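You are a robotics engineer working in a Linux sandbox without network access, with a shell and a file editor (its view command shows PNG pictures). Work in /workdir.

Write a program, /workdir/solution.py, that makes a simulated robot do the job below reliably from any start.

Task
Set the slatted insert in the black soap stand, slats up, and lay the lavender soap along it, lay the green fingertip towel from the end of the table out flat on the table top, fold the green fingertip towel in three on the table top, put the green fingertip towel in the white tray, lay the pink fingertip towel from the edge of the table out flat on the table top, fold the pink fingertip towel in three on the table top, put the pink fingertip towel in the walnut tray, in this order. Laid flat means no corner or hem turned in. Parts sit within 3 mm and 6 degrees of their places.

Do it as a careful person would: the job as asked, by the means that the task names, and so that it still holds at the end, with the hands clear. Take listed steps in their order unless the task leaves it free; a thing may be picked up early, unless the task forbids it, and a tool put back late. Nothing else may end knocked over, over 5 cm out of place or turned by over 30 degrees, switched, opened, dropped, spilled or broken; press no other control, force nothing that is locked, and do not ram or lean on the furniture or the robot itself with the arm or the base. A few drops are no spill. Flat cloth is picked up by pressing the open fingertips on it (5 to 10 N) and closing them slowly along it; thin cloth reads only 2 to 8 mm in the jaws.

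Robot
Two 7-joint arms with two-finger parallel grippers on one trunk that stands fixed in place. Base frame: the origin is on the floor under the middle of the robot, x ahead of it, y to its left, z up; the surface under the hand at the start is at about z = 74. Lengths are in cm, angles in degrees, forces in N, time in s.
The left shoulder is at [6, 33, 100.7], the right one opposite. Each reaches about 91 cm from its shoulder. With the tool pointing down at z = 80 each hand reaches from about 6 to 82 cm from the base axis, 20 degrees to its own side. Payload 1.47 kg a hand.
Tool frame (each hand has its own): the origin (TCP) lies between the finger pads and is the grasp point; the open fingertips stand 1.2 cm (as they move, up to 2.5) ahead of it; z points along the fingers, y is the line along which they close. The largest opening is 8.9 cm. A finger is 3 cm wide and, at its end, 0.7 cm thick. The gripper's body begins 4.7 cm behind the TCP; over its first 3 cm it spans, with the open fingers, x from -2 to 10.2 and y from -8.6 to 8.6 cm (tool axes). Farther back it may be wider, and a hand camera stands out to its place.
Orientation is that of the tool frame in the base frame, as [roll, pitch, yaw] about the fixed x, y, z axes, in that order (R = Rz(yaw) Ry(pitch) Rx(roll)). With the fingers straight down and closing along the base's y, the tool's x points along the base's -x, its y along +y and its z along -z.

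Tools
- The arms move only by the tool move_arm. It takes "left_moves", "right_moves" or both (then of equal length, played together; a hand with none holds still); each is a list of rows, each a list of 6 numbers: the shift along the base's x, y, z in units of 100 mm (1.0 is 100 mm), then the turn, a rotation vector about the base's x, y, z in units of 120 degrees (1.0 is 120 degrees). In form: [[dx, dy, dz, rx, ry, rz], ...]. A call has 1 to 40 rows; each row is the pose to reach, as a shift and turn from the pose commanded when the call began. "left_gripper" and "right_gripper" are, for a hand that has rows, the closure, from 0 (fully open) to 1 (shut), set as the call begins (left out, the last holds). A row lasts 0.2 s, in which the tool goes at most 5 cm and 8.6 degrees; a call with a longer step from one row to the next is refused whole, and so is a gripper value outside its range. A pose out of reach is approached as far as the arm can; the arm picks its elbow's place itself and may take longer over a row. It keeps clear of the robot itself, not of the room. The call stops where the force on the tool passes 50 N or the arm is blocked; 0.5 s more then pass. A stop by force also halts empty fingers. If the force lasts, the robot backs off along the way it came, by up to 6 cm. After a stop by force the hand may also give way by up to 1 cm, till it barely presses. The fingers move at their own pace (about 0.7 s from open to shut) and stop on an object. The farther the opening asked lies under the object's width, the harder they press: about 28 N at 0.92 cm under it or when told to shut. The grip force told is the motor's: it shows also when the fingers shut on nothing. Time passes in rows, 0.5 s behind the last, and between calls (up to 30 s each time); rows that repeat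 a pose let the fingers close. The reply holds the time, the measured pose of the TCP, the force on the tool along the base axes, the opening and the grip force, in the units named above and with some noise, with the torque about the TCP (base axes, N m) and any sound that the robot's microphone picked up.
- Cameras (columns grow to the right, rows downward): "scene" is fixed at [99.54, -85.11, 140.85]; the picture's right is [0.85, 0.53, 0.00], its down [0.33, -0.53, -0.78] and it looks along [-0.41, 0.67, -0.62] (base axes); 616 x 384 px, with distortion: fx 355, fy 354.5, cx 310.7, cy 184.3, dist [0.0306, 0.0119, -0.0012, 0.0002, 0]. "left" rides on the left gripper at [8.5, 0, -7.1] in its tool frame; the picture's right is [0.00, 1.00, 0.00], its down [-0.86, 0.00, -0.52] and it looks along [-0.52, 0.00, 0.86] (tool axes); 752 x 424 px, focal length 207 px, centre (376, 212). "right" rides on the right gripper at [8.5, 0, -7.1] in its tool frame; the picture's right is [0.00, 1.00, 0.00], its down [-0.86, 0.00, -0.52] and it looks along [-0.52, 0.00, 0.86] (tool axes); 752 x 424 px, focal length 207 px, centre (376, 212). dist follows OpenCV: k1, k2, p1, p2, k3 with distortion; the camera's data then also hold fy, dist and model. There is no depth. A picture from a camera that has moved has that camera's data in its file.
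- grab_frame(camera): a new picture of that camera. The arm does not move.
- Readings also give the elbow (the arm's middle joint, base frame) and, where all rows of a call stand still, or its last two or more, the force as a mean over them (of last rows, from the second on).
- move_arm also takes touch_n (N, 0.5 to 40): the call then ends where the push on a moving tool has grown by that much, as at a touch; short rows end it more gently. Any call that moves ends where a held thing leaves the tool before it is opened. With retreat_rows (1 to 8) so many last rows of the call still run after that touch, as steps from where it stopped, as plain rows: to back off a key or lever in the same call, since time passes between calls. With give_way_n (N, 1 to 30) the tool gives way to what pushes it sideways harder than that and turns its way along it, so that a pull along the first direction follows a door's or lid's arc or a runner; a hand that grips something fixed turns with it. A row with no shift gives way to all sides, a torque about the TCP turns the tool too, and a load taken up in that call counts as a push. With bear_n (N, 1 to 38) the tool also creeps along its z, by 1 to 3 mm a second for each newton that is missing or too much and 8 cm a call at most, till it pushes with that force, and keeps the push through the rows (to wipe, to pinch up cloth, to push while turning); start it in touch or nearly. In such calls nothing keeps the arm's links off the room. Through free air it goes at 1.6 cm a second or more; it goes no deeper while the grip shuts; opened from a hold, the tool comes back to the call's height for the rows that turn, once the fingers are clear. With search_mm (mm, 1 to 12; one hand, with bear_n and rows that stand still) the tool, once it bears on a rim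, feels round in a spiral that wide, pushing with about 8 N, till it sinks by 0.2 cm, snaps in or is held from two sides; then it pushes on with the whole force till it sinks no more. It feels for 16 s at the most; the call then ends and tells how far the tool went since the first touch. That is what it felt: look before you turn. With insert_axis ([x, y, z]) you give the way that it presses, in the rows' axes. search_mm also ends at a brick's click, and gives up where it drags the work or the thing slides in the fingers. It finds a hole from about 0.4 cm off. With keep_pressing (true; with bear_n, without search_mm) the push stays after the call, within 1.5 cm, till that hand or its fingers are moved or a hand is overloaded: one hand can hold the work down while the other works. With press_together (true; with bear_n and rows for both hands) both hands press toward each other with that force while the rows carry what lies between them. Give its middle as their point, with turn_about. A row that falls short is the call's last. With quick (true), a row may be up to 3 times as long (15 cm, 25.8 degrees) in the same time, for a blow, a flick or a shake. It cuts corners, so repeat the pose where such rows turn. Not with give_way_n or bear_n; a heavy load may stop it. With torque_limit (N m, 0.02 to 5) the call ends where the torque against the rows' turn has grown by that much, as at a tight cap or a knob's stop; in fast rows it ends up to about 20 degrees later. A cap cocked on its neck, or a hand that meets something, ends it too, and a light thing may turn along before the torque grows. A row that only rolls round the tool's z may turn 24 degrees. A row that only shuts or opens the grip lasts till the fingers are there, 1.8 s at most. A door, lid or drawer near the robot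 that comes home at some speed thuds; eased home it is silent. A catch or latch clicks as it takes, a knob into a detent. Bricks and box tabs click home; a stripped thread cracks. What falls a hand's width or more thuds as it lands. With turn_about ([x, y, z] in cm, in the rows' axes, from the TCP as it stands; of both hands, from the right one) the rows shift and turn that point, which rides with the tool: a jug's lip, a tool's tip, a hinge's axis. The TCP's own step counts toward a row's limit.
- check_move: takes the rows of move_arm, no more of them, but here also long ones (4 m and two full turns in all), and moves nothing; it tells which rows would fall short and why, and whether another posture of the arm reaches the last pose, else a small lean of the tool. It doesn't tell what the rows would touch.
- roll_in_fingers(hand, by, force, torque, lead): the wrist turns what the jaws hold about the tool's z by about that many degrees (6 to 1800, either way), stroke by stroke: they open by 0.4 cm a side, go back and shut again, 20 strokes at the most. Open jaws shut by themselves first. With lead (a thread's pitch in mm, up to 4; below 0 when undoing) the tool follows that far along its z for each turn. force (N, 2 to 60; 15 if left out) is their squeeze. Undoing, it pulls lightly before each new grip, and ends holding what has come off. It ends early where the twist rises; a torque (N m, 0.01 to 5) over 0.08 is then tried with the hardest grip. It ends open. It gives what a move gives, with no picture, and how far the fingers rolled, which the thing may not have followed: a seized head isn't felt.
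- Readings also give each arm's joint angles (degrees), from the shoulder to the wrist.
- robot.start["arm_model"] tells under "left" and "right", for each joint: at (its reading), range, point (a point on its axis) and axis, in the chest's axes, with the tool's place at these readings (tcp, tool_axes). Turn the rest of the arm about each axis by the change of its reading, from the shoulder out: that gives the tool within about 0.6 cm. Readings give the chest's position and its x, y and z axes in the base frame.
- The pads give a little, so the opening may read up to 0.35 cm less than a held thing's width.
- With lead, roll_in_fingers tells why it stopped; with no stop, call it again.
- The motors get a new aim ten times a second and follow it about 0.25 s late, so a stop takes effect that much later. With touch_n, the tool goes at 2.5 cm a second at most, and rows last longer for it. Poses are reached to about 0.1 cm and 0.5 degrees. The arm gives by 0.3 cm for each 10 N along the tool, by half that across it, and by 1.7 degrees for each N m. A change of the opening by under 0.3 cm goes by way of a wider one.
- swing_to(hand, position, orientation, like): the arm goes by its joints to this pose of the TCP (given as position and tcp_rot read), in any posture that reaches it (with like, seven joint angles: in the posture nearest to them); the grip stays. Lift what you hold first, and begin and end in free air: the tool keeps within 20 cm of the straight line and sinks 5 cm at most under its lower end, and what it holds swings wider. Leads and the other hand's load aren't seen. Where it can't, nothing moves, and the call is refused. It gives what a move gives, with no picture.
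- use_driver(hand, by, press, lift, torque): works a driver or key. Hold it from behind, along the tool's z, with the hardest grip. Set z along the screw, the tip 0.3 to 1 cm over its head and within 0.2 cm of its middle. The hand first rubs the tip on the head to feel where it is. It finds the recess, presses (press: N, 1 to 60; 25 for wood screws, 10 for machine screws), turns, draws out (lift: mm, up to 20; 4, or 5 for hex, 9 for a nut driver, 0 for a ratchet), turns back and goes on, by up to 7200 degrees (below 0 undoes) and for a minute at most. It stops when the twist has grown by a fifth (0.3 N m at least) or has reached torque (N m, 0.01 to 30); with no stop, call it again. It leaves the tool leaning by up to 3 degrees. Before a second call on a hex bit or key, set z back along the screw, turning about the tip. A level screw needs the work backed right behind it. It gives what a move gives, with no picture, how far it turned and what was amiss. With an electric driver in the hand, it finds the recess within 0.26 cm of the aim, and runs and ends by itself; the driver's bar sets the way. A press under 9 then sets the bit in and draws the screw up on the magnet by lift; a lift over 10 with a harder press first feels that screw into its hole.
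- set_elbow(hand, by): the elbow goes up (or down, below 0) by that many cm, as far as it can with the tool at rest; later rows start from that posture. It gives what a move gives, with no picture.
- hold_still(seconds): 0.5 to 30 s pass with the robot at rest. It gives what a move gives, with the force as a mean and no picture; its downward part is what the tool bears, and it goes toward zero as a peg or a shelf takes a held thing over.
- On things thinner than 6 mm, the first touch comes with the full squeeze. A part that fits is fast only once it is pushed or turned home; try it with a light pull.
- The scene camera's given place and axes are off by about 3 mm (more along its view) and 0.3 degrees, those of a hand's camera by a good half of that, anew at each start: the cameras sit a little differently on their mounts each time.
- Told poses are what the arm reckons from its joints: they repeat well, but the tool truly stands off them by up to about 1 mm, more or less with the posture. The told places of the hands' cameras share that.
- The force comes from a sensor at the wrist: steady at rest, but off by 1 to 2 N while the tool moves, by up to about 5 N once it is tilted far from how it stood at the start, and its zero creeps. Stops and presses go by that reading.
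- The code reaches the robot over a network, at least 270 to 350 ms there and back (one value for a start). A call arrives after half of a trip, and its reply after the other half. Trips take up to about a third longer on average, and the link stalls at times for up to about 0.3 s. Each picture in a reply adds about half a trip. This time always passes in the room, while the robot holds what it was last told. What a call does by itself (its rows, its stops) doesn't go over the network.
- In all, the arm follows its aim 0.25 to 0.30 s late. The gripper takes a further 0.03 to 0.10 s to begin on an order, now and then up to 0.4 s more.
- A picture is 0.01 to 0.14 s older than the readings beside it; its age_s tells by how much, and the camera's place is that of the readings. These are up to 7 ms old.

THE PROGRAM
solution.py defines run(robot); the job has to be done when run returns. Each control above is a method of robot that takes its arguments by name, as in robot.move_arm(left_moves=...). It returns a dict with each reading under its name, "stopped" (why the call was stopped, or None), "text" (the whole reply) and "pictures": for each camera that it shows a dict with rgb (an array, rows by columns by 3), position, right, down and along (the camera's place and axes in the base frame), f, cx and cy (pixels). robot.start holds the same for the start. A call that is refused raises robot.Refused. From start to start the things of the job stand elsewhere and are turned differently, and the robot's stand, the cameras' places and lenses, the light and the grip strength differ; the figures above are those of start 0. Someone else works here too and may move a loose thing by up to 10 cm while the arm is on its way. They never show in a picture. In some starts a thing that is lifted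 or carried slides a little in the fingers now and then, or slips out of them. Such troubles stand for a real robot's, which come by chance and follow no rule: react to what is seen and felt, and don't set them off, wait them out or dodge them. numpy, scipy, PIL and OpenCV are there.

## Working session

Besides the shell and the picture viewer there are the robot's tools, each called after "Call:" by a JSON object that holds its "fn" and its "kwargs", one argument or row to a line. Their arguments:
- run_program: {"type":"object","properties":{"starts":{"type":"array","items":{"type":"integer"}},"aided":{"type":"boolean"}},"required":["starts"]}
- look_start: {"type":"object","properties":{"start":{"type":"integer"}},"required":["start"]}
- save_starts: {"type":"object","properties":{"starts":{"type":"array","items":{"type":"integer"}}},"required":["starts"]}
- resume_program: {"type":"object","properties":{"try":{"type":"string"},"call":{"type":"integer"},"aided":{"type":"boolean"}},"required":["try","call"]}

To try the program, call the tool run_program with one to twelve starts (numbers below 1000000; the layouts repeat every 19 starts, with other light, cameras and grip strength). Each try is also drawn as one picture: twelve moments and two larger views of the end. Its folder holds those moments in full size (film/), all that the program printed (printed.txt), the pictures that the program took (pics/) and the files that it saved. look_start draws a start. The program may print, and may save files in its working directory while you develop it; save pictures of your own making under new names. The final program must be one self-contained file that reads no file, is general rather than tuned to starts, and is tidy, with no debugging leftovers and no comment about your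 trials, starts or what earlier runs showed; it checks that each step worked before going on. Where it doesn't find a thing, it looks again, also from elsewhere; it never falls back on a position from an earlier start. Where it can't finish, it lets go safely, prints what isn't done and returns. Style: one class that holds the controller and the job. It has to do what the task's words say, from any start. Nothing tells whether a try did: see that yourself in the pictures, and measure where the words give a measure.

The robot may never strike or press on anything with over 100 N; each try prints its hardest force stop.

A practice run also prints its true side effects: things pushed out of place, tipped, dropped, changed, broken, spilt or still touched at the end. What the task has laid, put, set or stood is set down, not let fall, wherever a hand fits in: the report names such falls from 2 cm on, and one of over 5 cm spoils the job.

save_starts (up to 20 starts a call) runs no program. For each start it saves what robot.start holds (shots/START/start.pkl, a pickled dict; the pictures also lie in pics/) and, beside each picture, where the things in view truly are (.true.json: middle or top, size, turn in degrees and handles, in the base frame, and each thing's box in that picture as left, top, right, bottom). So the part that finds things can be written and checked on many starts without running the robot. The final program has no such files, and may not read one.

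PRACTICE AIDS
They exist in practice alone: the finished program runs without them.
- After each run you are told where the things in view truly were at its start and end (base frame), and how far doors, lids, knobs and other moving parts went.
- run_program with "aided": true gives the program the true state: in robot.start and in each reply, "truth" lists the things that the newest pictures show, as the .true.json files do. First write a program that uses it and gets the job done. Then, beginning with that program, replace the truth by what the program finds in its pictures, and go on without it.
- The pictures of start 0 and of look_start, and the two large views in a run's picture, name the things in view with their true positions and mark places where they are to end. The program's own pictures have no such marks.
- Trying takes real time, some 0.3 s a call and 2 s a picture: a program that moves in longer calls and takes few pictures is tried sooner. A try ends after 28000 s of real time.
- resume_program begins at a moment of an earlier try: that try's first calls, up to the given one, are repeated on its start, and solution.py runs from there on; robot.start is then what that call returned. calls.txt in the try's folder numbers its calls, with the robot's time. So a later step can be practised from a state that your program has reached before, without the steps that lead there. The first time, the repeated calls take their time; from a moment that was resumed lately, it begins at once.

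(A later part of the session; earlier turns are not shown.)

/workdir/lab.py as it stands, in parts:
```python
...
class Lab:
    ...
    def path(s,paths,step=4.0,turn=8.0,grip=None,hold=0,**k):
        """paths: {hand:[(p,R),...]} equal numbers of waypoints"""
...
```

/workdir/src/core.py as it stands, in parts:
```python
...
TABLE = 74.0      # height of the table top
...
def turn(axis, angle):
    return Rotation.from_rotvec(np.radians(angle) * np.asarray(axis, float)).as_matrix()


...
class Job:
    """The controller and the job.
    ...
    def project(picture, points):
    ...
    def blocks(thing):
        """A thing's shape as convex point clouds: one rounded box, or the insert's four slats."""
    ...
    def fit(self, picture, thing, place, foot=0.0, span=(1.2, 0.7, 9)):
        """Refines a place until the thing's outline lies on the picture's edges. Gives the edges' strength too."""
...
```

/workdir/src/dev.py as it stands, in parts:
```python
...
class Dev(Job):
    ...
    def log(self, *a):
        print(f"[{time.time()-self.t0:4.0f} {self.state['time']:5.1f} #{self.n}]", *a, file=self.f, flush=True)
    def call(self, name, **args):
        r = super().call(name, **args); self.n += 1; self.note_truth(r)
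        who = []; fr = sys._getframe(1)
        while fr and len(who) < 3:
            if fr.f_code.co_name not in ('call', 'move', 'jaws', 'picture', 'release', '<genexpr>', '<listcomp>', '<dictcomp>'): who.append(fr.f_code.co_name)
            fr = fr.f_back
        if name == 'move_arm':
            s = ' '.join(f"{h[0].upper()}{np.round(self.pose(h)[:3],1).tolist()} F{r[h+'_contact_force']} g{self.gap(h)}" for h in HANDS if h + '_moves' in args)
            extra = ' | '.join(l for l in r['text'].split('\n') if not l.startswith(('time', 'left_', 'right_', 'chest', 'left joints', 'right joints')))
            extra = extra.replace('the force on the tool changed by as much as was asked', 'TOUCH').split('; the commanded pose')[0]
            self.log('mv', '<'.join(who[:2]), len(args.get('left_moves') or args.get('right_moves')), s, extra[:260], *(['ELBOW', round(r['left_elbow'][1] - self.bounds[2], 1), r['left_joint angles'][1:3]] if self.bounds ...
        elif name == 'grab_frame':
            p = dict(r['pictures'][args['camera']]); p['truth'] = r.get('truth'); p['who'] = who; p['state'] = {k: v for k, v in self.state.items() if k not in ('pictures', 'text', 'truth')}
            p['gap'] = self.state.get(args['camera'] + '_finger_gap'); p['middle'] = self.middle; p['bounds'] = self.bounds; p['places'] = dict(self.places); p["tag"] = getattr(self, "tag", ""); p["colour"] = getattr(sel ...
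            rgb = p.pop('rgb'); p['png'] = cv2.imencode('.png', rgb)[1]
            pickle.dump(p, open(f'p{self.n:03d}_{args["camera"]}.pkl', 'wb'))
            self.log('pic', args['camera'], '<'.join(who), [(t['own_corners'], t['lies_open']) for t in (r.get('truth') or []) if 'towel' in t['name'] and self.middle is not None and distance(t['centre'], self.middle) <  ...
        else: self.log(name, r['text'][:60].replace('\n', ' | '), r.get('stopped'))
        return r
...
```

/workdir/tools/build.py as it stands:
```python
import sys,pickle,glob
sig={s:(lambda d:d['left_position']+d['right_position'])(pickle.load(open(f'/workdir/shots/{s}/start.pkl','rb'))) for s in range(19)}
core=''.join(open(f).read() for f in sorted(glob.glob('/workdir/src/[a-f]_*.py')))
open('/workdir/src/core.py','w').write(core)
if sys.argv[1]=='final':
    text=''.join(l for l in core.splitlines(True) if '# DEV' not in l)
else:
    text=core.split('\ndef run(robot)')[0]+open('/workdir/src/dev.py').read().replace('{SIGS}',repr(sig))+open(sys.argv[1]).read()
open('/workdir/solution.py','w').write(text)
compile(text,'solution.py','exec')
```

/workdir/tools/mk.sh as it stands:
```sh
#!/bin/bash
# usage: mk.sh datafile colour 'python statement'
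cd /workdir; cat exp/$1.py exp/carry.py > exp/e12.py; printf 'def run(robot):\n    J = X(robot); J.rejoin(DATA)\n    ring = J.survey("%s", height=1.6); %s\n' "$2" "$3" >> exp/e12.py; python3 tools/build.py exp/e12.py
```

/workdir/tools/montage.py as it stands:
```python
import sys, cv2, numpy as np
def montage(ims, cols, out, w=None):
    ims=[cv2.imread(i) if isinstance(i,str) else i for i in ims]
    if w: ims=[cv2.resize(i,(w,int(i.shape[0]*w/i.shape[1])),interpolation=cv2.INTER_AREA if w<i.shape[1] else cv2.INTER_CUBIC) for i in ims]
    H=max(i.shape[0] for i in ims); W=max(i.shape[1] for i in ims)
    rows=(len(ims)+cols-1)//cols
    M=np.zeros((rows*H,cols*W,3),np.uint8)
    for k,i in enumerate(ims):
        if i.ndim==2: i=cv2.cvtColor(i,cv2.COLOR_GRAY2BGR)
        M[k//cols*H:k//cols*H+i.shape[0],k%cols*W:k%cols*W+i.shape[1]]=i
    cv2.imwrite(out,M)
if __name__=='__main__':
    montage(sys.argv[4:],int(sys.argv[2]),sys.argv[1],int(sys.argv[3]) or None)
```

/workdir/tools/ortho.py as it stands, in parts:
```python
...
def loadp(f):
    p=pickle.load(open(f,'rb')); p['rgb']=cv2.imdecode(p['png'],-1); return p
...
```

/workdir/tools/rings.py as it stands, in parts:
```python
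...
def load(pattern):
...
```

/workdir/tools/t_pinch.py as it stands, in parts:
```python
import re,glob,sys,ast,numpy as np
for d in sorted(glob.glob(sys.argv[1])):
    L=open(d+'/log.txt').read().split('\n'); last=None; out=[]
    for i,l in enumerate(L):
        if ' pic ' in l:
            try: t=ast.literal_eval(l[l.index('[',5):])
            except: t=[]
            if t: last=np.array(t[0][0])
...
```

View /workdir/view/a.png

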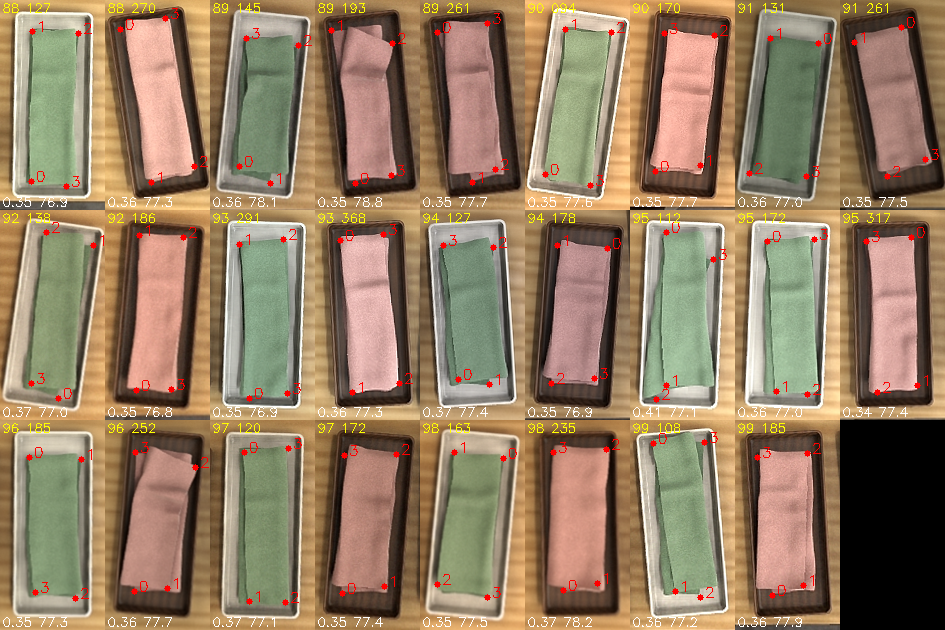

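```bash
cd /workdir && python3 - <<'E'
p='src/dev.py'; s=open(p).read()
s=s.replace("""            self.log('mv',""","""            import re
            tally = re.findall(r'(?:hardest press of base|stops so far)[^|]*\\|? ?', extra)
            for t in tally: extra = extra.replace(t, '')
            tally = ' '.join(t.strip(' |') for t in tally)
            if tally != getattr(self, 'tally', ''): extra = 'NEW ' + tally + ' ' + extra
            self.tally = tally
            self.log('mv',""")
open(p,'w').write(s)
E
grep -n -m3 -B7 "hardest press" runs/027_start94/log.txt | cut -c1-330 | head -14; grep -n "stopped in" runs/027_start94/log.txt | grep -v TOUCH | cut -c1-330; grep ELBOW runs/027_start9[45]/log.txt | sed 's/.*\(#[0-9]*\)\] mv \([a-z_<]*\).*ELBOW/\1 \2/' | tr '\n' ';'
```

```text
139-[ 365 219.0 #93] mv pinch<lay_by_hem 4 L[30.6, -14.7, 0.3] F[-1.0, 1.7, 5.5] g3.6 R[41.1, -34.4, 0.3] F[-1.1, 1.2, 5.6] g3.52 
140-[ 375 223.3 #94] mv pinch<lay_by_hem 3 L[30.8, -14.8, 0.5] F[0.6, 0.3, 6.3] g0.32 R[41.4, -34.4, 0.3] F[0.6, 1.1, 5.7] g0.44 
141-[ 387 226.8 #95] mv carry<draw_taut 13 L[55.9, -9.4, 31.1] F[-0.1, -0.1, -0.2] g0.28 R[55.8, -31.3, 31.0] F[-0.1, -0.3, -0.3] g0.44 
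142-[ 391 228.4 #96] mv draw_taut<lay_by_hem 6 L[55.9, -9.0, 30.9] F[-0.3, -1.9, -0.5] g0.28 R[55.8, -31.8, 31.0] F[-0.4, 1.6, 0.1] g0.44 stopped in row 3 (left hand): TOUCH
143-[ 391 228.4 #96] drawn 22.78030090035765
144-[ 404 232.6 #97] mv carry<lay_by_hem 17 L[27.9, -9.2, 1.2] F[0.0, 0.0, -0.2] g0.28 R[28.0, -31.7, 1.2] F[-0.2, 0.2, 0.5] g0.44 
145-[ 408 234.5 #98] mv lay_by_hem<lay_flat 3 L[27.9, -9.2, 1.2] F[-0.2, 0.3, -0.3] g4.48 R[28.0, -31.7, 1.2] F[-0.6, -0.1, 0.1] g4.48 
146:[ 412 238.8 #99] mv travel<survey 14 L[40.2, 14.0, 22.9] F[-0.6, 0.0, -0.2] g8.88 R[36.9, -21.8, 25.9] F[0.0, -0.4, -0.1] g8.88 the left forearm leant on something, up to 59 N | hardest press of base, trunk or arm so far: 58 N | stops so far: 1 | stopped in row 14 (left hand): the arm was blocked (forearm on something outsid
147-[ 414 240.7 #100] swing_to time: 240.7 | left_position: [44.03, 22.03, 103.96] | left_tcp_r None
148-[ 415 242.2 #101] swing_to time: 242.2 | left_position: [44.03, 22.04, 103.96] | left_tcp_r None
149:[ 417 244.0 #102] mv travel<survey 4 L[42.0, 17.5, 25.1] F[-0.3, 0.0, 0.0] g8.88 R[38.0, -20.4, 28.0] F[-0.3, -0.3, 0.4] g8.88 hardest press of base, trunk or arm so far: 58 N | stops so far: 1
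150-[ 418 244.0 #103] pic right survey<lay_flat<put_away [([[53.2, -7.3, 74.4], [23.9, -7.7, 74.8], [23.1, -33.6, 74.3], [52.4, -33.8, 75.3]], 0.98)]
151-[ 418 244.0 #103] flat? [26.6 29.1 25.8 29. ] 0.6 0.97
152:[ 421 248.9 #104] mv travel<pinch 15 L[43.9, -9.1, 1.9] F[0.0, 0.0, -0.1] g3.48 R[43.7, -32.2, 1.9] F[-0.4, -0.5, 0.0] g3.52 hardest press of base, trunk or arm so far: 58 N | stops so far: 1
106:[ 216 147.1 #65] mv carry<trail 22 L[35.6, -26.8, 36.9] F[-1.6, -0.9, -0.3] g0.0 stopped in row 17 (left hand): the held thing left the tool
146:[ 412 238.8 #99] mv travel<survey 14 L[40.2, 14.0, 22.9] F[-0.6, 0.0, -0.2] g8.88 R[36.9, -21.8, 25.9] F[0.0, -0.4, -0.1] g8.88 the left forearm leant on something, up to 59 N | hardest press of base, trunk or arm so far: 58 N | stops so far: 1 | stopped in row 14 (left hand): the arm was blocked (forearm on something outsid
168:[ 478 280.0 #118] mv pinch<scoop_up 3 R[31.2, -31.1, 0.6] F[-0.5, 0.8, 5.9] g2.6 hardest press of base, trunk or arm so far: 58 N | stops so far: 2, the hardest at 50 N | stopped in row 1 (right hand): the force on the tool passed its limit at 50 N (the readings are from after the stop)
215:[ 755 384.1 #155] mv travel<survey 14 L[36.1, 7.4, 18.6] F[-0.2, 0.0, 0.2] g8.88 R[33.9, -24.3, 20.6] F[-0.6, -0.8, 0.4] g8.88 the left forearm leant on something, up to 39 N | hardest press of base, trunk or arm so far: 58 N | stops so far: 3, the hardest at 50 N | stopped in row 10 (left hand): the arm was blocked (forearm
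#99 travel<survey 15.3 [-17.4, -25.8];#110 travel<look_at_tray 13.0 [-16.8, -7.9];#155 travel<survey 16.5 [-18.8, -44.1];#166 travel<look_at_tray 13.2 [-17.5, -8.2];#168 travel<survey 13.1 [-17.4, -8.2];#170 travel<pinch 13.1 [-17.4, -8.2];#171 pinch<scoop_up 13.1 [-17.4, -8.2];#172 pinch<scoop_up 13.1 [-17.4, -8.2];#173 carry<scoop_up 13.1 [-17.4, -8.2];#174 carry<lay_in_tray 13.1 [-17.5, -8.2];#175 carry<lay_in_tray 13.1 [-17.4, -8.2];#176 lay_in_tray<put_in_tray 13.1 [-17.4, -8.2];#177 travel<look_at_tray 13.1 [-17.4, -8.2];#179 travel<look_closely 13.2 [-17.7, -8.2];#285 travel<survey 13.2 [44.3, 127.4];
```

```bash
cd /workdir && grep -h -A0 "mv pinch<scoop_up 3" runs/027_*/log.txt | cut -c18-100; grep -H -B4 "passed its limit" runs/027_start8[89]/log.txt | cut -c14-200
```

```text
 mv pinch<scoop_up 3 R[33.0, -11.1, 0.6] F[0.3, 0.2, 3.4] g2.47 stops so far: 1, th

 mv pinch<scoop_up 3 R[34.9, 15.8, 0.8] F[2.2, -1.2, 10.9] g1.29 stops so far: 1, t

 mv pinch<scoop_up 3 R[32.1, -20.2, 0.5] F[-2.2, 0.8, 8.9] g2.52 stops so far: 1, t

 mv pinch<scoop_up 3 R[32.0, 5.0, 0.8] F[0.0, -2.6, 10.8] g1.24 stops so far: 1, th

 mv pinch<scoop_up 3 R[33.4, 4.0, 0.7] F[-0.1, -4.0, 11.2] g1.36 stops so far: 1, t

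mv pinch<scoop_up 3 R[37.7, -1.1, 0.7] F[0.6, 1.4, 10.0] g1.2 

 mv pinch<scoop_up 3 R[36.9, 24.1, 0.6] F[-0.9, -3.8, 10.6] g1.2 

 mv pinch<scoop_up 3 R[32.7, 14.9, 0.6] F[-0.9, -2.0, 9.9] g1.32 

 mv pinch<scoop_up 3 R[33.2, 15.3, 0.6] F[-0.4, -3.3, 9.9] g1.36 

 mv pinch<scoop_up 3 R[36.7, -13.4, 0.7] F[-0.9, 3.0, 11.1] g1.24 

 mv pinch<scoop_up 3 R[38.3, 11.3, 0.8] F[-0.8, -2.7, 10.4] g1.27 

 mv pinch<scoop_up 3 R[38.2, 18.1, 0.9] F[-0.4, -1.3, 10.9] g1.27 

 mv pinch<scoop_up 3 R[38.2, 18.3, 0.9] F[-0.9, -3.2, 11.8] g1.27 

 mv pinch<scoop_up 3 R[31.2, -31.1, 0.6] F[-0.5, 0.8, 5.9] g2.6 hardest press of ba

 mv pinch<scoop_up 3 R[32.6, -8.1, 0.8] F[0.2, -2.9, 12.0] g1.24 hardest press of b

 mv pinch<scoop_up 3 R[38.7, -17.0, 0.8] F[1.1, 2.5, 9.6] g1.27 

 mv pinch<scoop_up 3 R[38.5, -17.3, 0.7] F[1.2, 1.4, 8.9] g1.27 

 mv pinch<scoop_up 3 R[36.2, 7.9, 0.8] F[0.5, -4.4, 10.7] g1.33 

 mv pinch<scoop_up 3 R[36.4, -16.0, 0.7] F[-0.5, 3.6, 10.5] g1.23 

 mv pinch<scoop_up 3 R[37.1, 5.6, 0.7] F[-0.4, -1.9, 9.1] g1.21 

 mv pinch<scoop_up 3 R[37.9, -5.4, 0.7] F[-1.0, 2.8, 9.0] g1.25 

 mv pinch<scoop_up 3 R[37.3, 16.8, 0.6] F[-0.4, -3.1, 10.1] g1.22 

 mv pinch<scoop_up 3 R[32.8, -11.2, 0.8] F[-0.6, 2.2, 9.9] g1.2 

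 mv pinch<scoop_up 3 R[33.2, 9.7, 0.6] F[-0.3, -2.2, 10.5] g1.28 

mv pinch<scoop_up 3 R[34.1, -11.7, 0.5] F[-0.2, -1.3, 4.5] g2.74 stops so far: 1, t

 mv pinch<scoop_up 3 R[34.7, 12.4, 0.6] F[0.0, -3.1, 10.6] g1.25 stops so far: 1, t
t88/log.txt-[ 477 279.3 #115] pic right survey<put_in_tray<put_away [([[36.6, 15.8, 76.3], [37.1, -13.5, 75.7], [28.1, -14.0, 74.3], [27.9, 15.7, 74.3]], 0.36)]
t88/log.txt-[ 477 279.3 #115] strip? [ 9.7 30.4] 0.33
t88/log.txt-[ 479 282.6 #116] mv travel<pinch 8 L[42.0, 39.1, 25.0] F[0.1, -0.4, -0.4] g7.6 R[32.9, -11.1, 3.2] F[0.0, -0.8, -0.3] g7.6 
t88/log.txt-[ 482 285.1 #117] mv pinch<scoop_up 7 R[32.9, -11.0, 0.3] F[-0.3, -0.7, 1.3] g7.6 stopped in row 7 (right hand): TOUCH
t88/log.txt:[ 485 286.5 #118] mv pinch<scoop_up 3 R[33.0, -11.1, 0.6] F[0.3, 0.2, 3.4] g2.47 stops so far: 1, the hardest at 50 N | stopped in row 1 (right hand): the force on the tool pa

t89/log.txt-[ 760 347.6 #133] pic right survey<put_in_tray<put_away [([[35.4, 2.9, 77.1], [26.7, 3.6, 74.3], [26.6, -23.2, 74.3], [36.0, -22.8, 75.7]], 0.35)]
t89/log.txt-[ 760 347.6 #133] strip? [10.4 26.9] 0.32
t89/log.txt-[ 762 351.0 #134] mv travel<pinch 8 L[42.0, 28.3, 25.0] F[-0.1, 0.3, 0.0] g8.83 R[31.7, -19.9, 3.2] F[-0.5, -0.1, 0.1] g8.56 
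t89/log.txt-[ 766 353.9 #135] mv pinch<scoop_up 8 R[31.9, -19.9, -0.0] F[-0.6, -0.1, 1.8] g8.6 stopped in row 8 (right hand): TOUCH
t89/log.txt:[ 769 355.4 #136] mv pinch<scoop_up 3 R[32.1, -20.2, 0.5] F[-2.2, 0.8, 8.9] g2.52 stops so far: 1, the hardest at 50 N | stopped in row 1 (right hand): the force on the tool p
```

```bash
cd /workdir && cat tools/state.py; python3 tools/state.py 027_start88 115 > exp/d88.py; cut -c1-200 exp/d88.py; sed -n 112,120p runs/027_start88/calls.txt | cut -c1-120; tools/mk.sh d88 green 'J.go("green", ring, (0.75,7.6,13.5,9,0,(5,3,0)))'
```

```text
import sys,glob,pickle,numpy as np
def state(run,call):
    p=pickle.load(open(glob.glob(f'/workdir/runs/{run}/p{call:03d}*')[0],'rb'))
    return dict(bounds=[float(b) for b in p['bounds']],middle=np.round(p['middle'],2).tolist(),places={k:np.round(v if np.ndim(v)==1 else v[::12],2).tolist() for k,v in p['places'].items()})
if __name__=='__main__': print('DATA =',state(sys.argv[1],int(sys.argv[2])))
DATA = {'bounds': [22.0, -93.5, 42.5], 'middle': [39.5, 1.12], 'places': {'stand': [62.21, -3.26, -90.31], 'insert': [61.92, -3.72, -89.82], 'soap': [62.33, -3.43, -90.49], 'walnut tray': [44.5, -27.5
112 274.9 s move_arm
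113 275.3 s grab_frame
114 279.3 s move_arm
115 279.8 s grab_frame
116 282.6 s move_arm
117 285.1 s move_arm
118 286.5 s move_arm
119 288.2 s move_arm
120 293.6 s move_arm
```

Call:
{"fn": "resume_program", "kwargs": {
  "try": "027_start88",
  "call": 115,
  "aided": true
}}

```text
start 88: the program ran to its end; ended at 322 s after 19 calls; force stops 0; side effects: none; picture: runs/028_start88/film.png
truly, at the start (base frame, cm): slatted insert middle [51.0, 7.0, 74.8], turned 7.0 degrees; lavender soap middle [53.0, -10.3, 75.1], turned -43.0 degrees; fingertip towel middle [58.7, 30.3, 76.5], its own corners [[63.6, 29.5, 74.3], [58.5, 21.4, 74.3], [51.8, 22.4, 74.3], [66.7, 34.6, 74.3]], 23% lying open; table top top [65.0, -25.5, 74.0], turned -90.0 degrees; tray white top [41.5, -48.8, 74.6], turned -1.0 degrees; fingertip towel middle [35.0, 28.2, 76.0], its own corners [[38.3, 35.8, 74.3], [44.0, 27.9, 74.3], [23.0, 23.2, 74.3], [36.1, 33.4, 76.7]], 34% lying open; tray walnut top [44.6, -27.6, 74.6], turned 9.0 degrees; walnut tray middle [44.6, -27.6, 75.3], turned 9.0 degrees; soap stand middle [62.0, -3.5, 74.9], turned -90.0 degrees
truly, at the end (base frame, cm): slatted insert middle [62.0, -3.6, 75.8], turned -90.0 degrees; lavender soap middle [62.1, -3.5, 77.8], turned 90.0 degrees; fingertip towel middle [41.0, -49.0, 75.5], its own corners [[26.5, -46.5, 77.1], [55.2, -44.8, 76.4], [54.9, -53.6, 74.9], [25.6, -51.2, 74.9]], 37% lying open; table top top [65.0, -25.5, 74.0], turned -90.0 degrees; tray white top [41.5, -48.8, 74.6], turned -1.0 degrees; fingertip towel middle [35.0, 28.2, 76.0], its own corners [[38.3, 35.8, 74.3], [44.0, 27.9, 74.3], [23.0, 23.2, 74.3], [36.1, 33.4, 76.7]], 34% lying open; tray walnut top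 [44.6, -27.6, 74.6], turned 9.0 degrees; white tray middle [41.5, -48.8, 75.3], turned -1.0 degrees; walnut tray middle [44.6, -27.6, 75.3], turned 9.0 degrees
(0.75, 7.6, 13.5, 9, 0, (5, 3, 0)) -1 1.22 True ([[-15.1, 2.2], [13.5, 4.3], [13.4, -4.5], [-16.0, -2.5]], 0.37)
```

```bash
cd /workdir && sed -n 3,10p runs/028_start88/log.txt | cut -c1-150; cat > tools/t_bias2.py <<'E'
import sys,glob,pickle,numpy as np,re
sys.path.insert(0,'/workdir/src')
for d in sorted(glob.glob(sys.argv[1])):
    L=open(d+'/log.txt').read().split('\n'); print(d[-2:],end=' ')
    for i,l in enumerate(L):
        m=re.search(r'#(\d+)\] (close stand|in stand \w+|held|plan \w+ \w+ \d+) ?([\d.]+)? ?(\[.*?\])?',l)
        if not m: continue
        if m[2].startswith('plan'): print('\n    ',m[2],end=' | '); continue
        p=pickle.load(open(glob.glob(d+'/p%03d*'%int(m[1]))[0],'rb')); T={t['name']:np.array(t['centre'][:2]) for t in p['truth']}
        v=np.array(m[4].strip('[]').split(),float)[:2]; S=T.get('soap stand',np.zeros(2))
        if m[2]=='close stand': print('S',np.round(v-S,2),end=' ')
        elif m[2]!='held': print(m[2][9:12],v,'true',np.round(T.get('slatted insert' if 'insert' in m[2] else 'lavender soap',S)-S,1),end=' ')
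        else: print('held',v,end=' ')
    print()
E
python3 tools/t_bias2.py 'runs/027_start9[2-8]'
```

```text
[   5 284.8 #3] mv travel<go 8 L[42.0, 39.1, 25.0] F[0.3, 0.1, 0.5] g7.6 R[32.9, -11.0, 3.2] F[-0.3, -0.8, -0.3] g7.6 
[   8 287.3 #4] mv go<run 7 R[32.8, -11.0, 0.3] F[-0.2, -0.5, 0.0] g7.6 stopped in row 7 (right hand): TOUCH
[  12 289.3 #5] mv go<run 3 R[32.8, -11.1, 0.5] F[-1.6, -3.0, 6.1] g5.05 
[  20 292.0 #6] mv go<run 3 R[32.9, -10.8, 0.5] F[-1.3, 0.1, 7.2] g2.93 
[  30 294.3 #7] mv go<run 3 R[33.1, -10.7, 0.7] F[0.5, 2.0, 9.1] g1.22 
[  36 296.3 #8] mv carry<carry 4 R[32.7, -5.3, 9.5] F[-0.1, -0.8, -0.4] g1.1 
[  38 296.3 #9] pic scene snap<carry<go [([[36.5, 14.5, 76.2], [36.4, -7.0, 85.7], [29.0, -7.7, 83.9], [27.7, 14.3, 74.3]], 0.27)]
[  59 302.5 #10] mv carry<carry 23 R[18.4, -48.6, 31.9] F[-0.1, 0.2, -0.7] g1.06 
92 
     plan insert right 0 | Traceback (most recent call last):
  File "/workdir/tools/t_bias2.py", line 9, in <module>
    p=pickle.load(open(glob.glob(d+'/p%03d*'%int(m[1]))[0],'rb')); T={t['name']:np.array(t['centre'][:2]) for t in p['truth']}
                                                                                         ~^^^^^^^^^^
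KeyError: 'centre'
```

```bash
cd /workdir && sed -i "s/for t in p\['truth'\]}/for t in p['truth'] if 'centre' in t}/" tools/t_bias2.py; python3 tools/t_bias2.py 'runs/027_start9[2-8]'; python3 - <<'E'
import pickle,glob
p=pickle.load(open(sorted(glob.glob('/workdir/runs/027_start95/p*'))[-1],'rb'))
for t in p['truth']:
    if 'towel' not in t['name']: print(t)
E
```

```text
92 
     plan insert right 0 | S [-0.13  0.38] ins [-0.59  0.05] true [-9.2 12.9] held [ 0.   -0.02] 
     plan insert right 0 | S [-0.11  0.36] ins [-0.07  0.09] true [-0.1  0.2] 
     plan soap right 0 | S [-0.15  0.37] ins [-0.07  0.07] true [-0.1  0.2] held [-0.13  0.05] 
     plan soap right 0 | S [-0.13  0.36] soa [0.01 0.13] true [0.  0.3] 
     plan soap right 0 | S [-0.14  0.39] soa [0.01 0.11] true [0.  0.3] 
93 
     plan insert right 0 | S [-0.13  0.3 ] ins [-0.62  0.51] true [ -1.9 -10.5] held [-0.16  0.19] 
     plan insert right 0 | S [-0.1   0.28] ins [-0.03  0.06] true [0.  0.3] 
     plan soap right 14 | 
     plan soap left 0 | S [-0.07 -0.39] ins [-0.04  0.4 ] true [0.  0.3] 
     plan soap left 0 | S [-0.08 -0.4 ] ins [-0.04  0.41] true [0.  0.3] 
     plan soap left 0 | S [-0.05 -0.37] ins [-0.04  0.4 ] true [0.  0.3] held [-0.06 -0.07] 
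     plan soap left 0 | S [-0.06 -0.36] soa [-0.01  0.16] true [0. 0.] 
     plan soap left 0 | S [-0.05 -0.39] soa [-0.01  0.18] true [0. 0.] 
94 
     plan insert right 0 | S [-0.05 -0.12] ins [-0.61 -0.17] true [-4.4 17.1] held [-0.08  0.14] 
     plan insert right 0 | S [-0.07 -0.13] ins [0.01 0.  ] true [0.  0.2] 
     plan soap right 0 | S [-0.07 -0.13] ins [ 0.01 -0.02] true [0.  0.2] 
     plan soap right 0 | S [-0.07 -0.13] ins [0.01 0.  ] true [0.  0.2] 
     plan soap right 0 | S [-0.07 -0.13] ins [0.02 0.02] true [0.  0.2] held [-0.09 -0.12] 
     plan soap right 0 | S [-0.07 -0.12] soa [ 0.   -0.05] true [0.  0.1] 
     plan soap right 0 | S [-0.08 -0.13] soa [ 0.01 -0.05] true [0.  0.1] 
95 
     plan insert right 30 | 
     plan insert right 0 | S [-0.21  0.04] ins [-0.6  0.5] true [-20.2   3.3] held [-0.26 -0.24] 
     plan insert right 0 | S [-0.19  0.06] ins [0.06 0.06] true [0.1 0.3] 
     plan soap right 0 | S [-0.18  0.06] ins [0.06 0.04] true [0.1 0.3] 
     plan soap right 0 | S [-0.21  0.05] ins [0.05 0.04] true [0.1 0.3] 
     plan soap right 0 | S [-0.2   0.05] ins [0.05 0.04] true [0.1 0.3] held [-0.19 -0.02] 
     plan soap right 0 | S [-0.21  0.05] soa [0.09 0.14] true [0.1 0.4] 
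     plan soap right 0 | S [-0.19  0.03] soa [0.09 0.15] true [0.1 0.4] 
96 
     plan insert right 0 | S [-0.13  0.35] ins [-0.64  0.19] true [-9.  -9.9] 
     plan insert right 0 | S [-0.13  0.31] ins [-0.67  0.55] true [-7.8 -0.3] 
     plan insert right 0 | S [-0.12  0.32] ins [ 0.36 -0.19] true [-7.8 -0.3] held [-0.13  0.02] 
     plan insert right 0 | S [-0.14  0.31] ins [-0.03  0.16] true [0.  0.3] 
     plan soap left 0 | 
     plan soap right 0 | S [-0.14  0.34] ins [-0.02  0.15] true [0.  0.3] held [-0.1   0.24] 
     plan soap right 0 | S [-0.13  0.34] soa [-0.14  0.15] true [-0.1  0.3] 
     plan soap right 0 | S [-0.13  0.31] soa [-0.15  0.16] true [-0.1  0.3] 
97 
     plan insert left 0 | S [-0.2  -0.27] ins [ 0.49 -0.22] true [-11.2  13.8] held [-0.19 -0.  ] 
     plan insert left 0 | S [-0.23 -0.26] ins [ 0.06 -0.09] true [ 0.1 -0.2] 
     plan soap right 0 | S [-0.04  0.21] ins [ 0.06 -0.33] true [ 0.1 -0.2] held [-0.05 -0.12] 
     plan soap right 0 | S [-0.06  0.19] soa [ 0.   -0.02] true [0.  0.2] 
     plan soap left 0 | S [-0.19 -0.26] soa [0.01 0.25] true [0.  0.2] 
98 
     plan insert left 16 | 
     plan insert right 0 | S [0.2  0.18] ins [-0.66  0.53] true [-20.6   2.2] held [0.23 0.23] 
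     plan insert right 0 | S [0.19 0.14] ins [-0.03  0.1 ] true [0.  0.3] 
     plan soap right 0 | S [0.21 0.17] ins [-0.03  0.09] true [0.  0.3] held [0.15 0.38] 
     plan soap right 0 | S [0.19 0.16] soa [0.08 0.15] true [0.1 0.4] 
     plan soap right 0 | S [0.18 0.16] soa [0.08 0.18] true [0.1 0.4] Traceback (most recent call last):
  File "<stdin>", line 2, in <module>
_pickle.UnpicklingError: invalid load key, '8'.
```

```bash
cd /workdir && cat tools/t_stand.py | head -40; grep -n "def loadp" -A8 tools/ortho.py
```

```text
import sys,glob,pickle; sys.path.insert(0,'tools'); sys.path.insert(0,'src')
from ortho import loadp
from core import *
import core
J=Job.__new__(Job); J.log=lambda *a:None
rows=[]
for d in sorted(glob.glob('runs/01[013]_*')):
    n=0
    for f in sorted(glob.glob(d+'/p*.pkl')):
        p=pickle.load(open(f,'rb'))
        if p['who'][:2]!=['look_closely','inspect_stand']: continue
        T={t['name']:t for t in p['truth']}
        if 'soap stand' not in T or 'stand' not in p['places']: continue
        st=np.r_[T['soap stand']['centre'][:2],T['soap stand']['yaw']]; pl=p['places']['stand']
        if distance(pl,st)>1: continue
        n+=1
        if n>6: break
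        p=loadp(f); J.bounds=p['bounds']
        kind=sum(k in T and distance(T[k]['centre'],st)<2 for k in ('slatted insert','lavender soap'))
        r=[]
        for J.one_end in (False,True):
            sc,q=J.fit(p,'stand',pl); r+=[sc,*(q-st)[:2]]
        e=[np.nan]*2
        if kind:
            k,part=(('slatted insert','insert'),('lavender soap','soap'))[kind-1]; tr=np.r_[T[k]['centre'][:2],st[2]+wrap(T[k]['yaw']-st[2],180)]
            e=(J.fit(p,part,tr,SEAT[part],(1.5,.7,9))[1]-tr)[:2]
        rows.append([int(d.split('start')[1]),kind,*r,*e])
R=np.array(rows); np.save('view/stand.npy',R); np.set_printoptions(precision=2,suppress=True)
for k in range(3):
    r=R[R[:,1]==k]; print(k,len(r),'score',r[:,2].min().round(2),r[:,5].min().round(2))
    for name,e in (('full',r[:,3:5]),('one',r[:,6:8]),('part',r[:,8:10]),('part-full',r[:,8:10]-r[:,3:5]),('part-one',r[:,8:10]-r[:,6:8])):
        print('  ',name,'mean',e.mean(0),'sd',e.std(0),'max',np.abs(e).max(0))
21:def loadp(f):
22-    p=pickle.load(open(f,'rb')); p['rgb']=cv2.imdecode(p['png'],-1); return p
23-OFF={0:(0,0),1:(0,0),2:(0,10),3:(-5,5),4:(-5,5),5:(0,10),6:(-5,5),7:(0,10),8:(0,10),9:(0,10),10:(0,0),11:(-5,15),12:(-5,5),13:(-5,-5),14:(0,15),15:(-5,5),16:(0,0),17:(0,10),18:(-5,-15)}
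```

```bash
cd /workdir && cat > tools/t_stand2.py <<'E'
import sys,glob,pickle; sys.path.insert(0,'tools'); sys.path.insert(0,'src')
from ortho import loadp
from montage import montage
from core import *
J=Job.__new__(Job); J.log=lambda *a:None
ims=[]
for d,n in (('95',1),('95',-1),('92',-1),('93',3),('98',-1),('88',0)):
    fs=[f for f in sorted(glob.glob('runs/027_start%s/p*.pkl'%d)) if pickle.load(open(f,'rb'))['who'][:2]==['look_closely','inspect_stand']]
    p=loadp(fs[n]); J.bounds=p['bounds']; sc,q=J.fit(p,'stand',p['places']['stand'])
    c=J.project(p,np.r_[q[:2],75]); K=6; w=52
    im=cv2.resize(cv2.getRectSubPix(p['rgb'][...,::-1].copy(),(2*w,2*w),tuple(map(float,c))),None,fx=K,fy=K,interpolation=cv2.INTER_CUBIC)
    b=J.blocks('stand')[0]; R=turn([0,0,1],q[2]); pts=J.project(p,b@R.T+np.r_[q[:2],TABLE])
    h=cv2.convexHull((pts-c+w)*K)
    cv2.polylines(im,[np.int32(h)],True,(0,0,255),1); ims.append(im)
montage(ims,3,'view/a.png')
E
python3 tools/t_stand2.py
```

```text
(no output)
```

View /workdir/view/a.png

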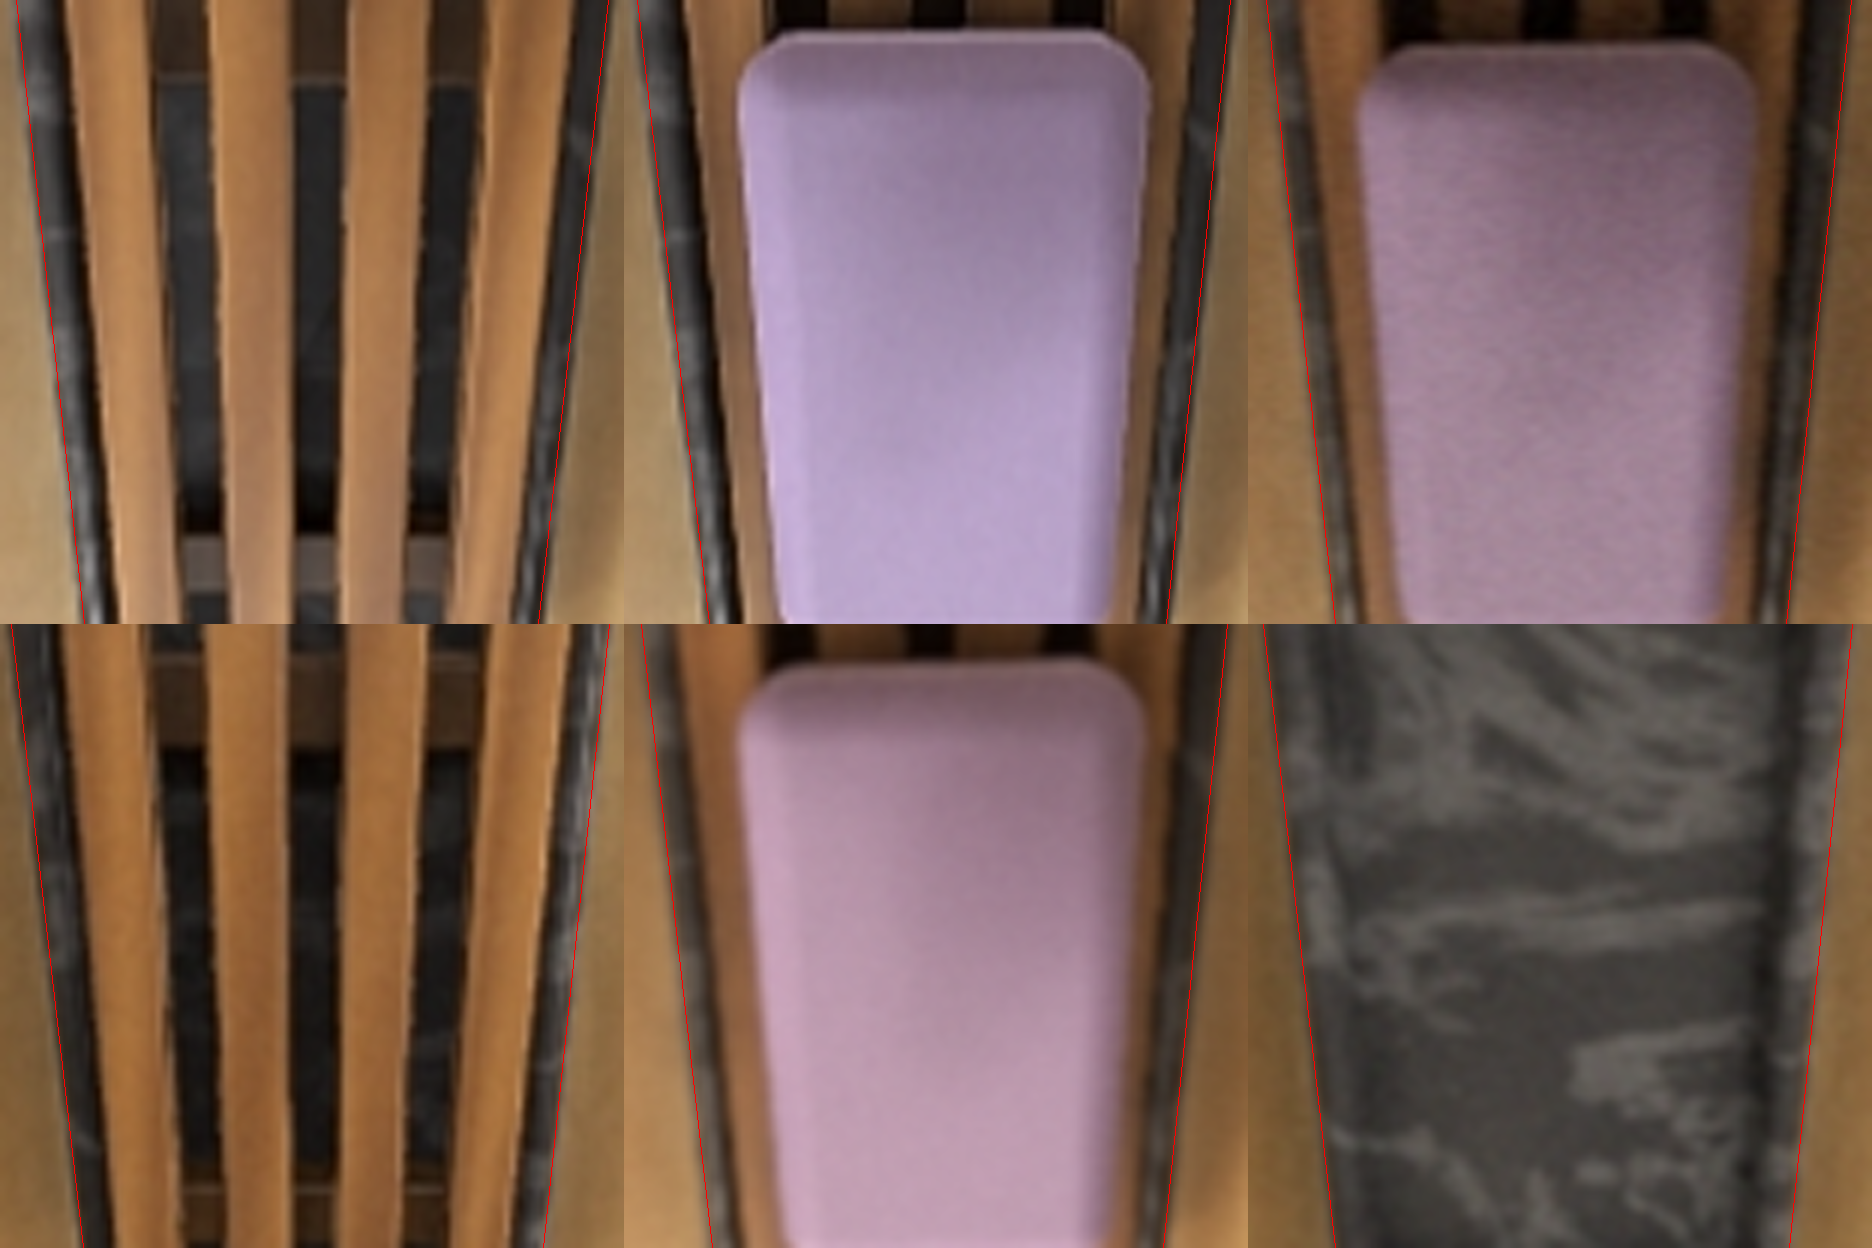

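```bash
cd /workdir && sed -i 's/K=6; w=52/K=2.5; w=115/; s/c=J.project(p,np.r_\[q\[:2\],75\])/c=J.project(p,np.r_[q[:2],75])-[0,15]/' tools/t_stand2.py && python3 tools/t_stand2.py
```

```text
Traceback (most recent call last):
  File "/workdir/tools/t_stand2.py", line 13, in <module>
    h=cv2.convexHull((pts-c+w)*K)
cv2.error: OpenCV(4.12.0) /io/opencv/modules/imgproc/src/convhull.cpp:143: error: (-215:Assertion failed) total >= 0 && (depth == CV_32F || depth == CV_32S) in function 'convexHull'
```

View /workdir/view/a.png

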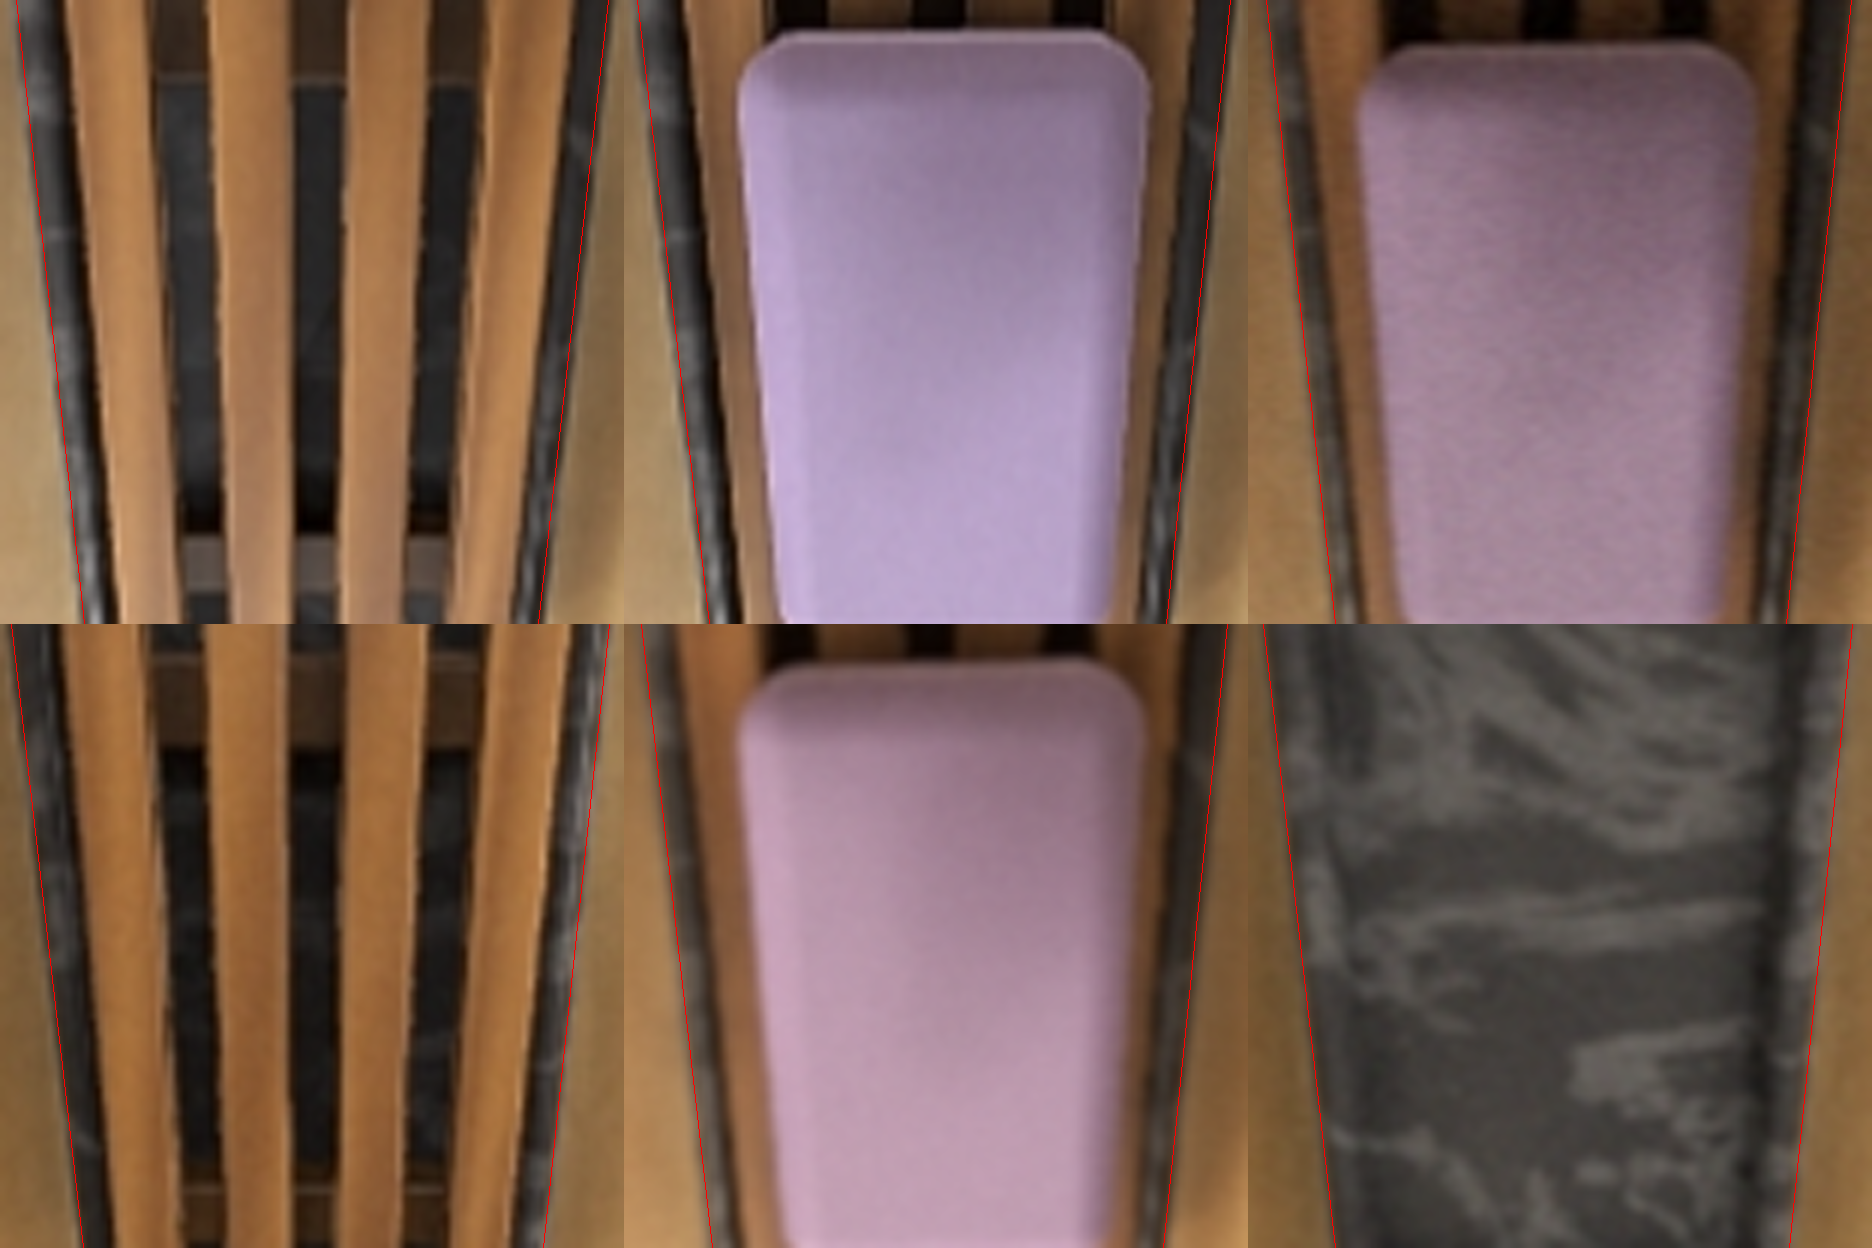

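```bash
cd /workdir && sed -i 's/convexHull((pts-c+w)\*K)/convexHull(np.float32((pts-c+w)*K))/; s/K=2.5; w=115/K=2; w=115/' tools/t_stand2.py && python3 tools/t_stand2.py && echo ok
```

```text
ok
```

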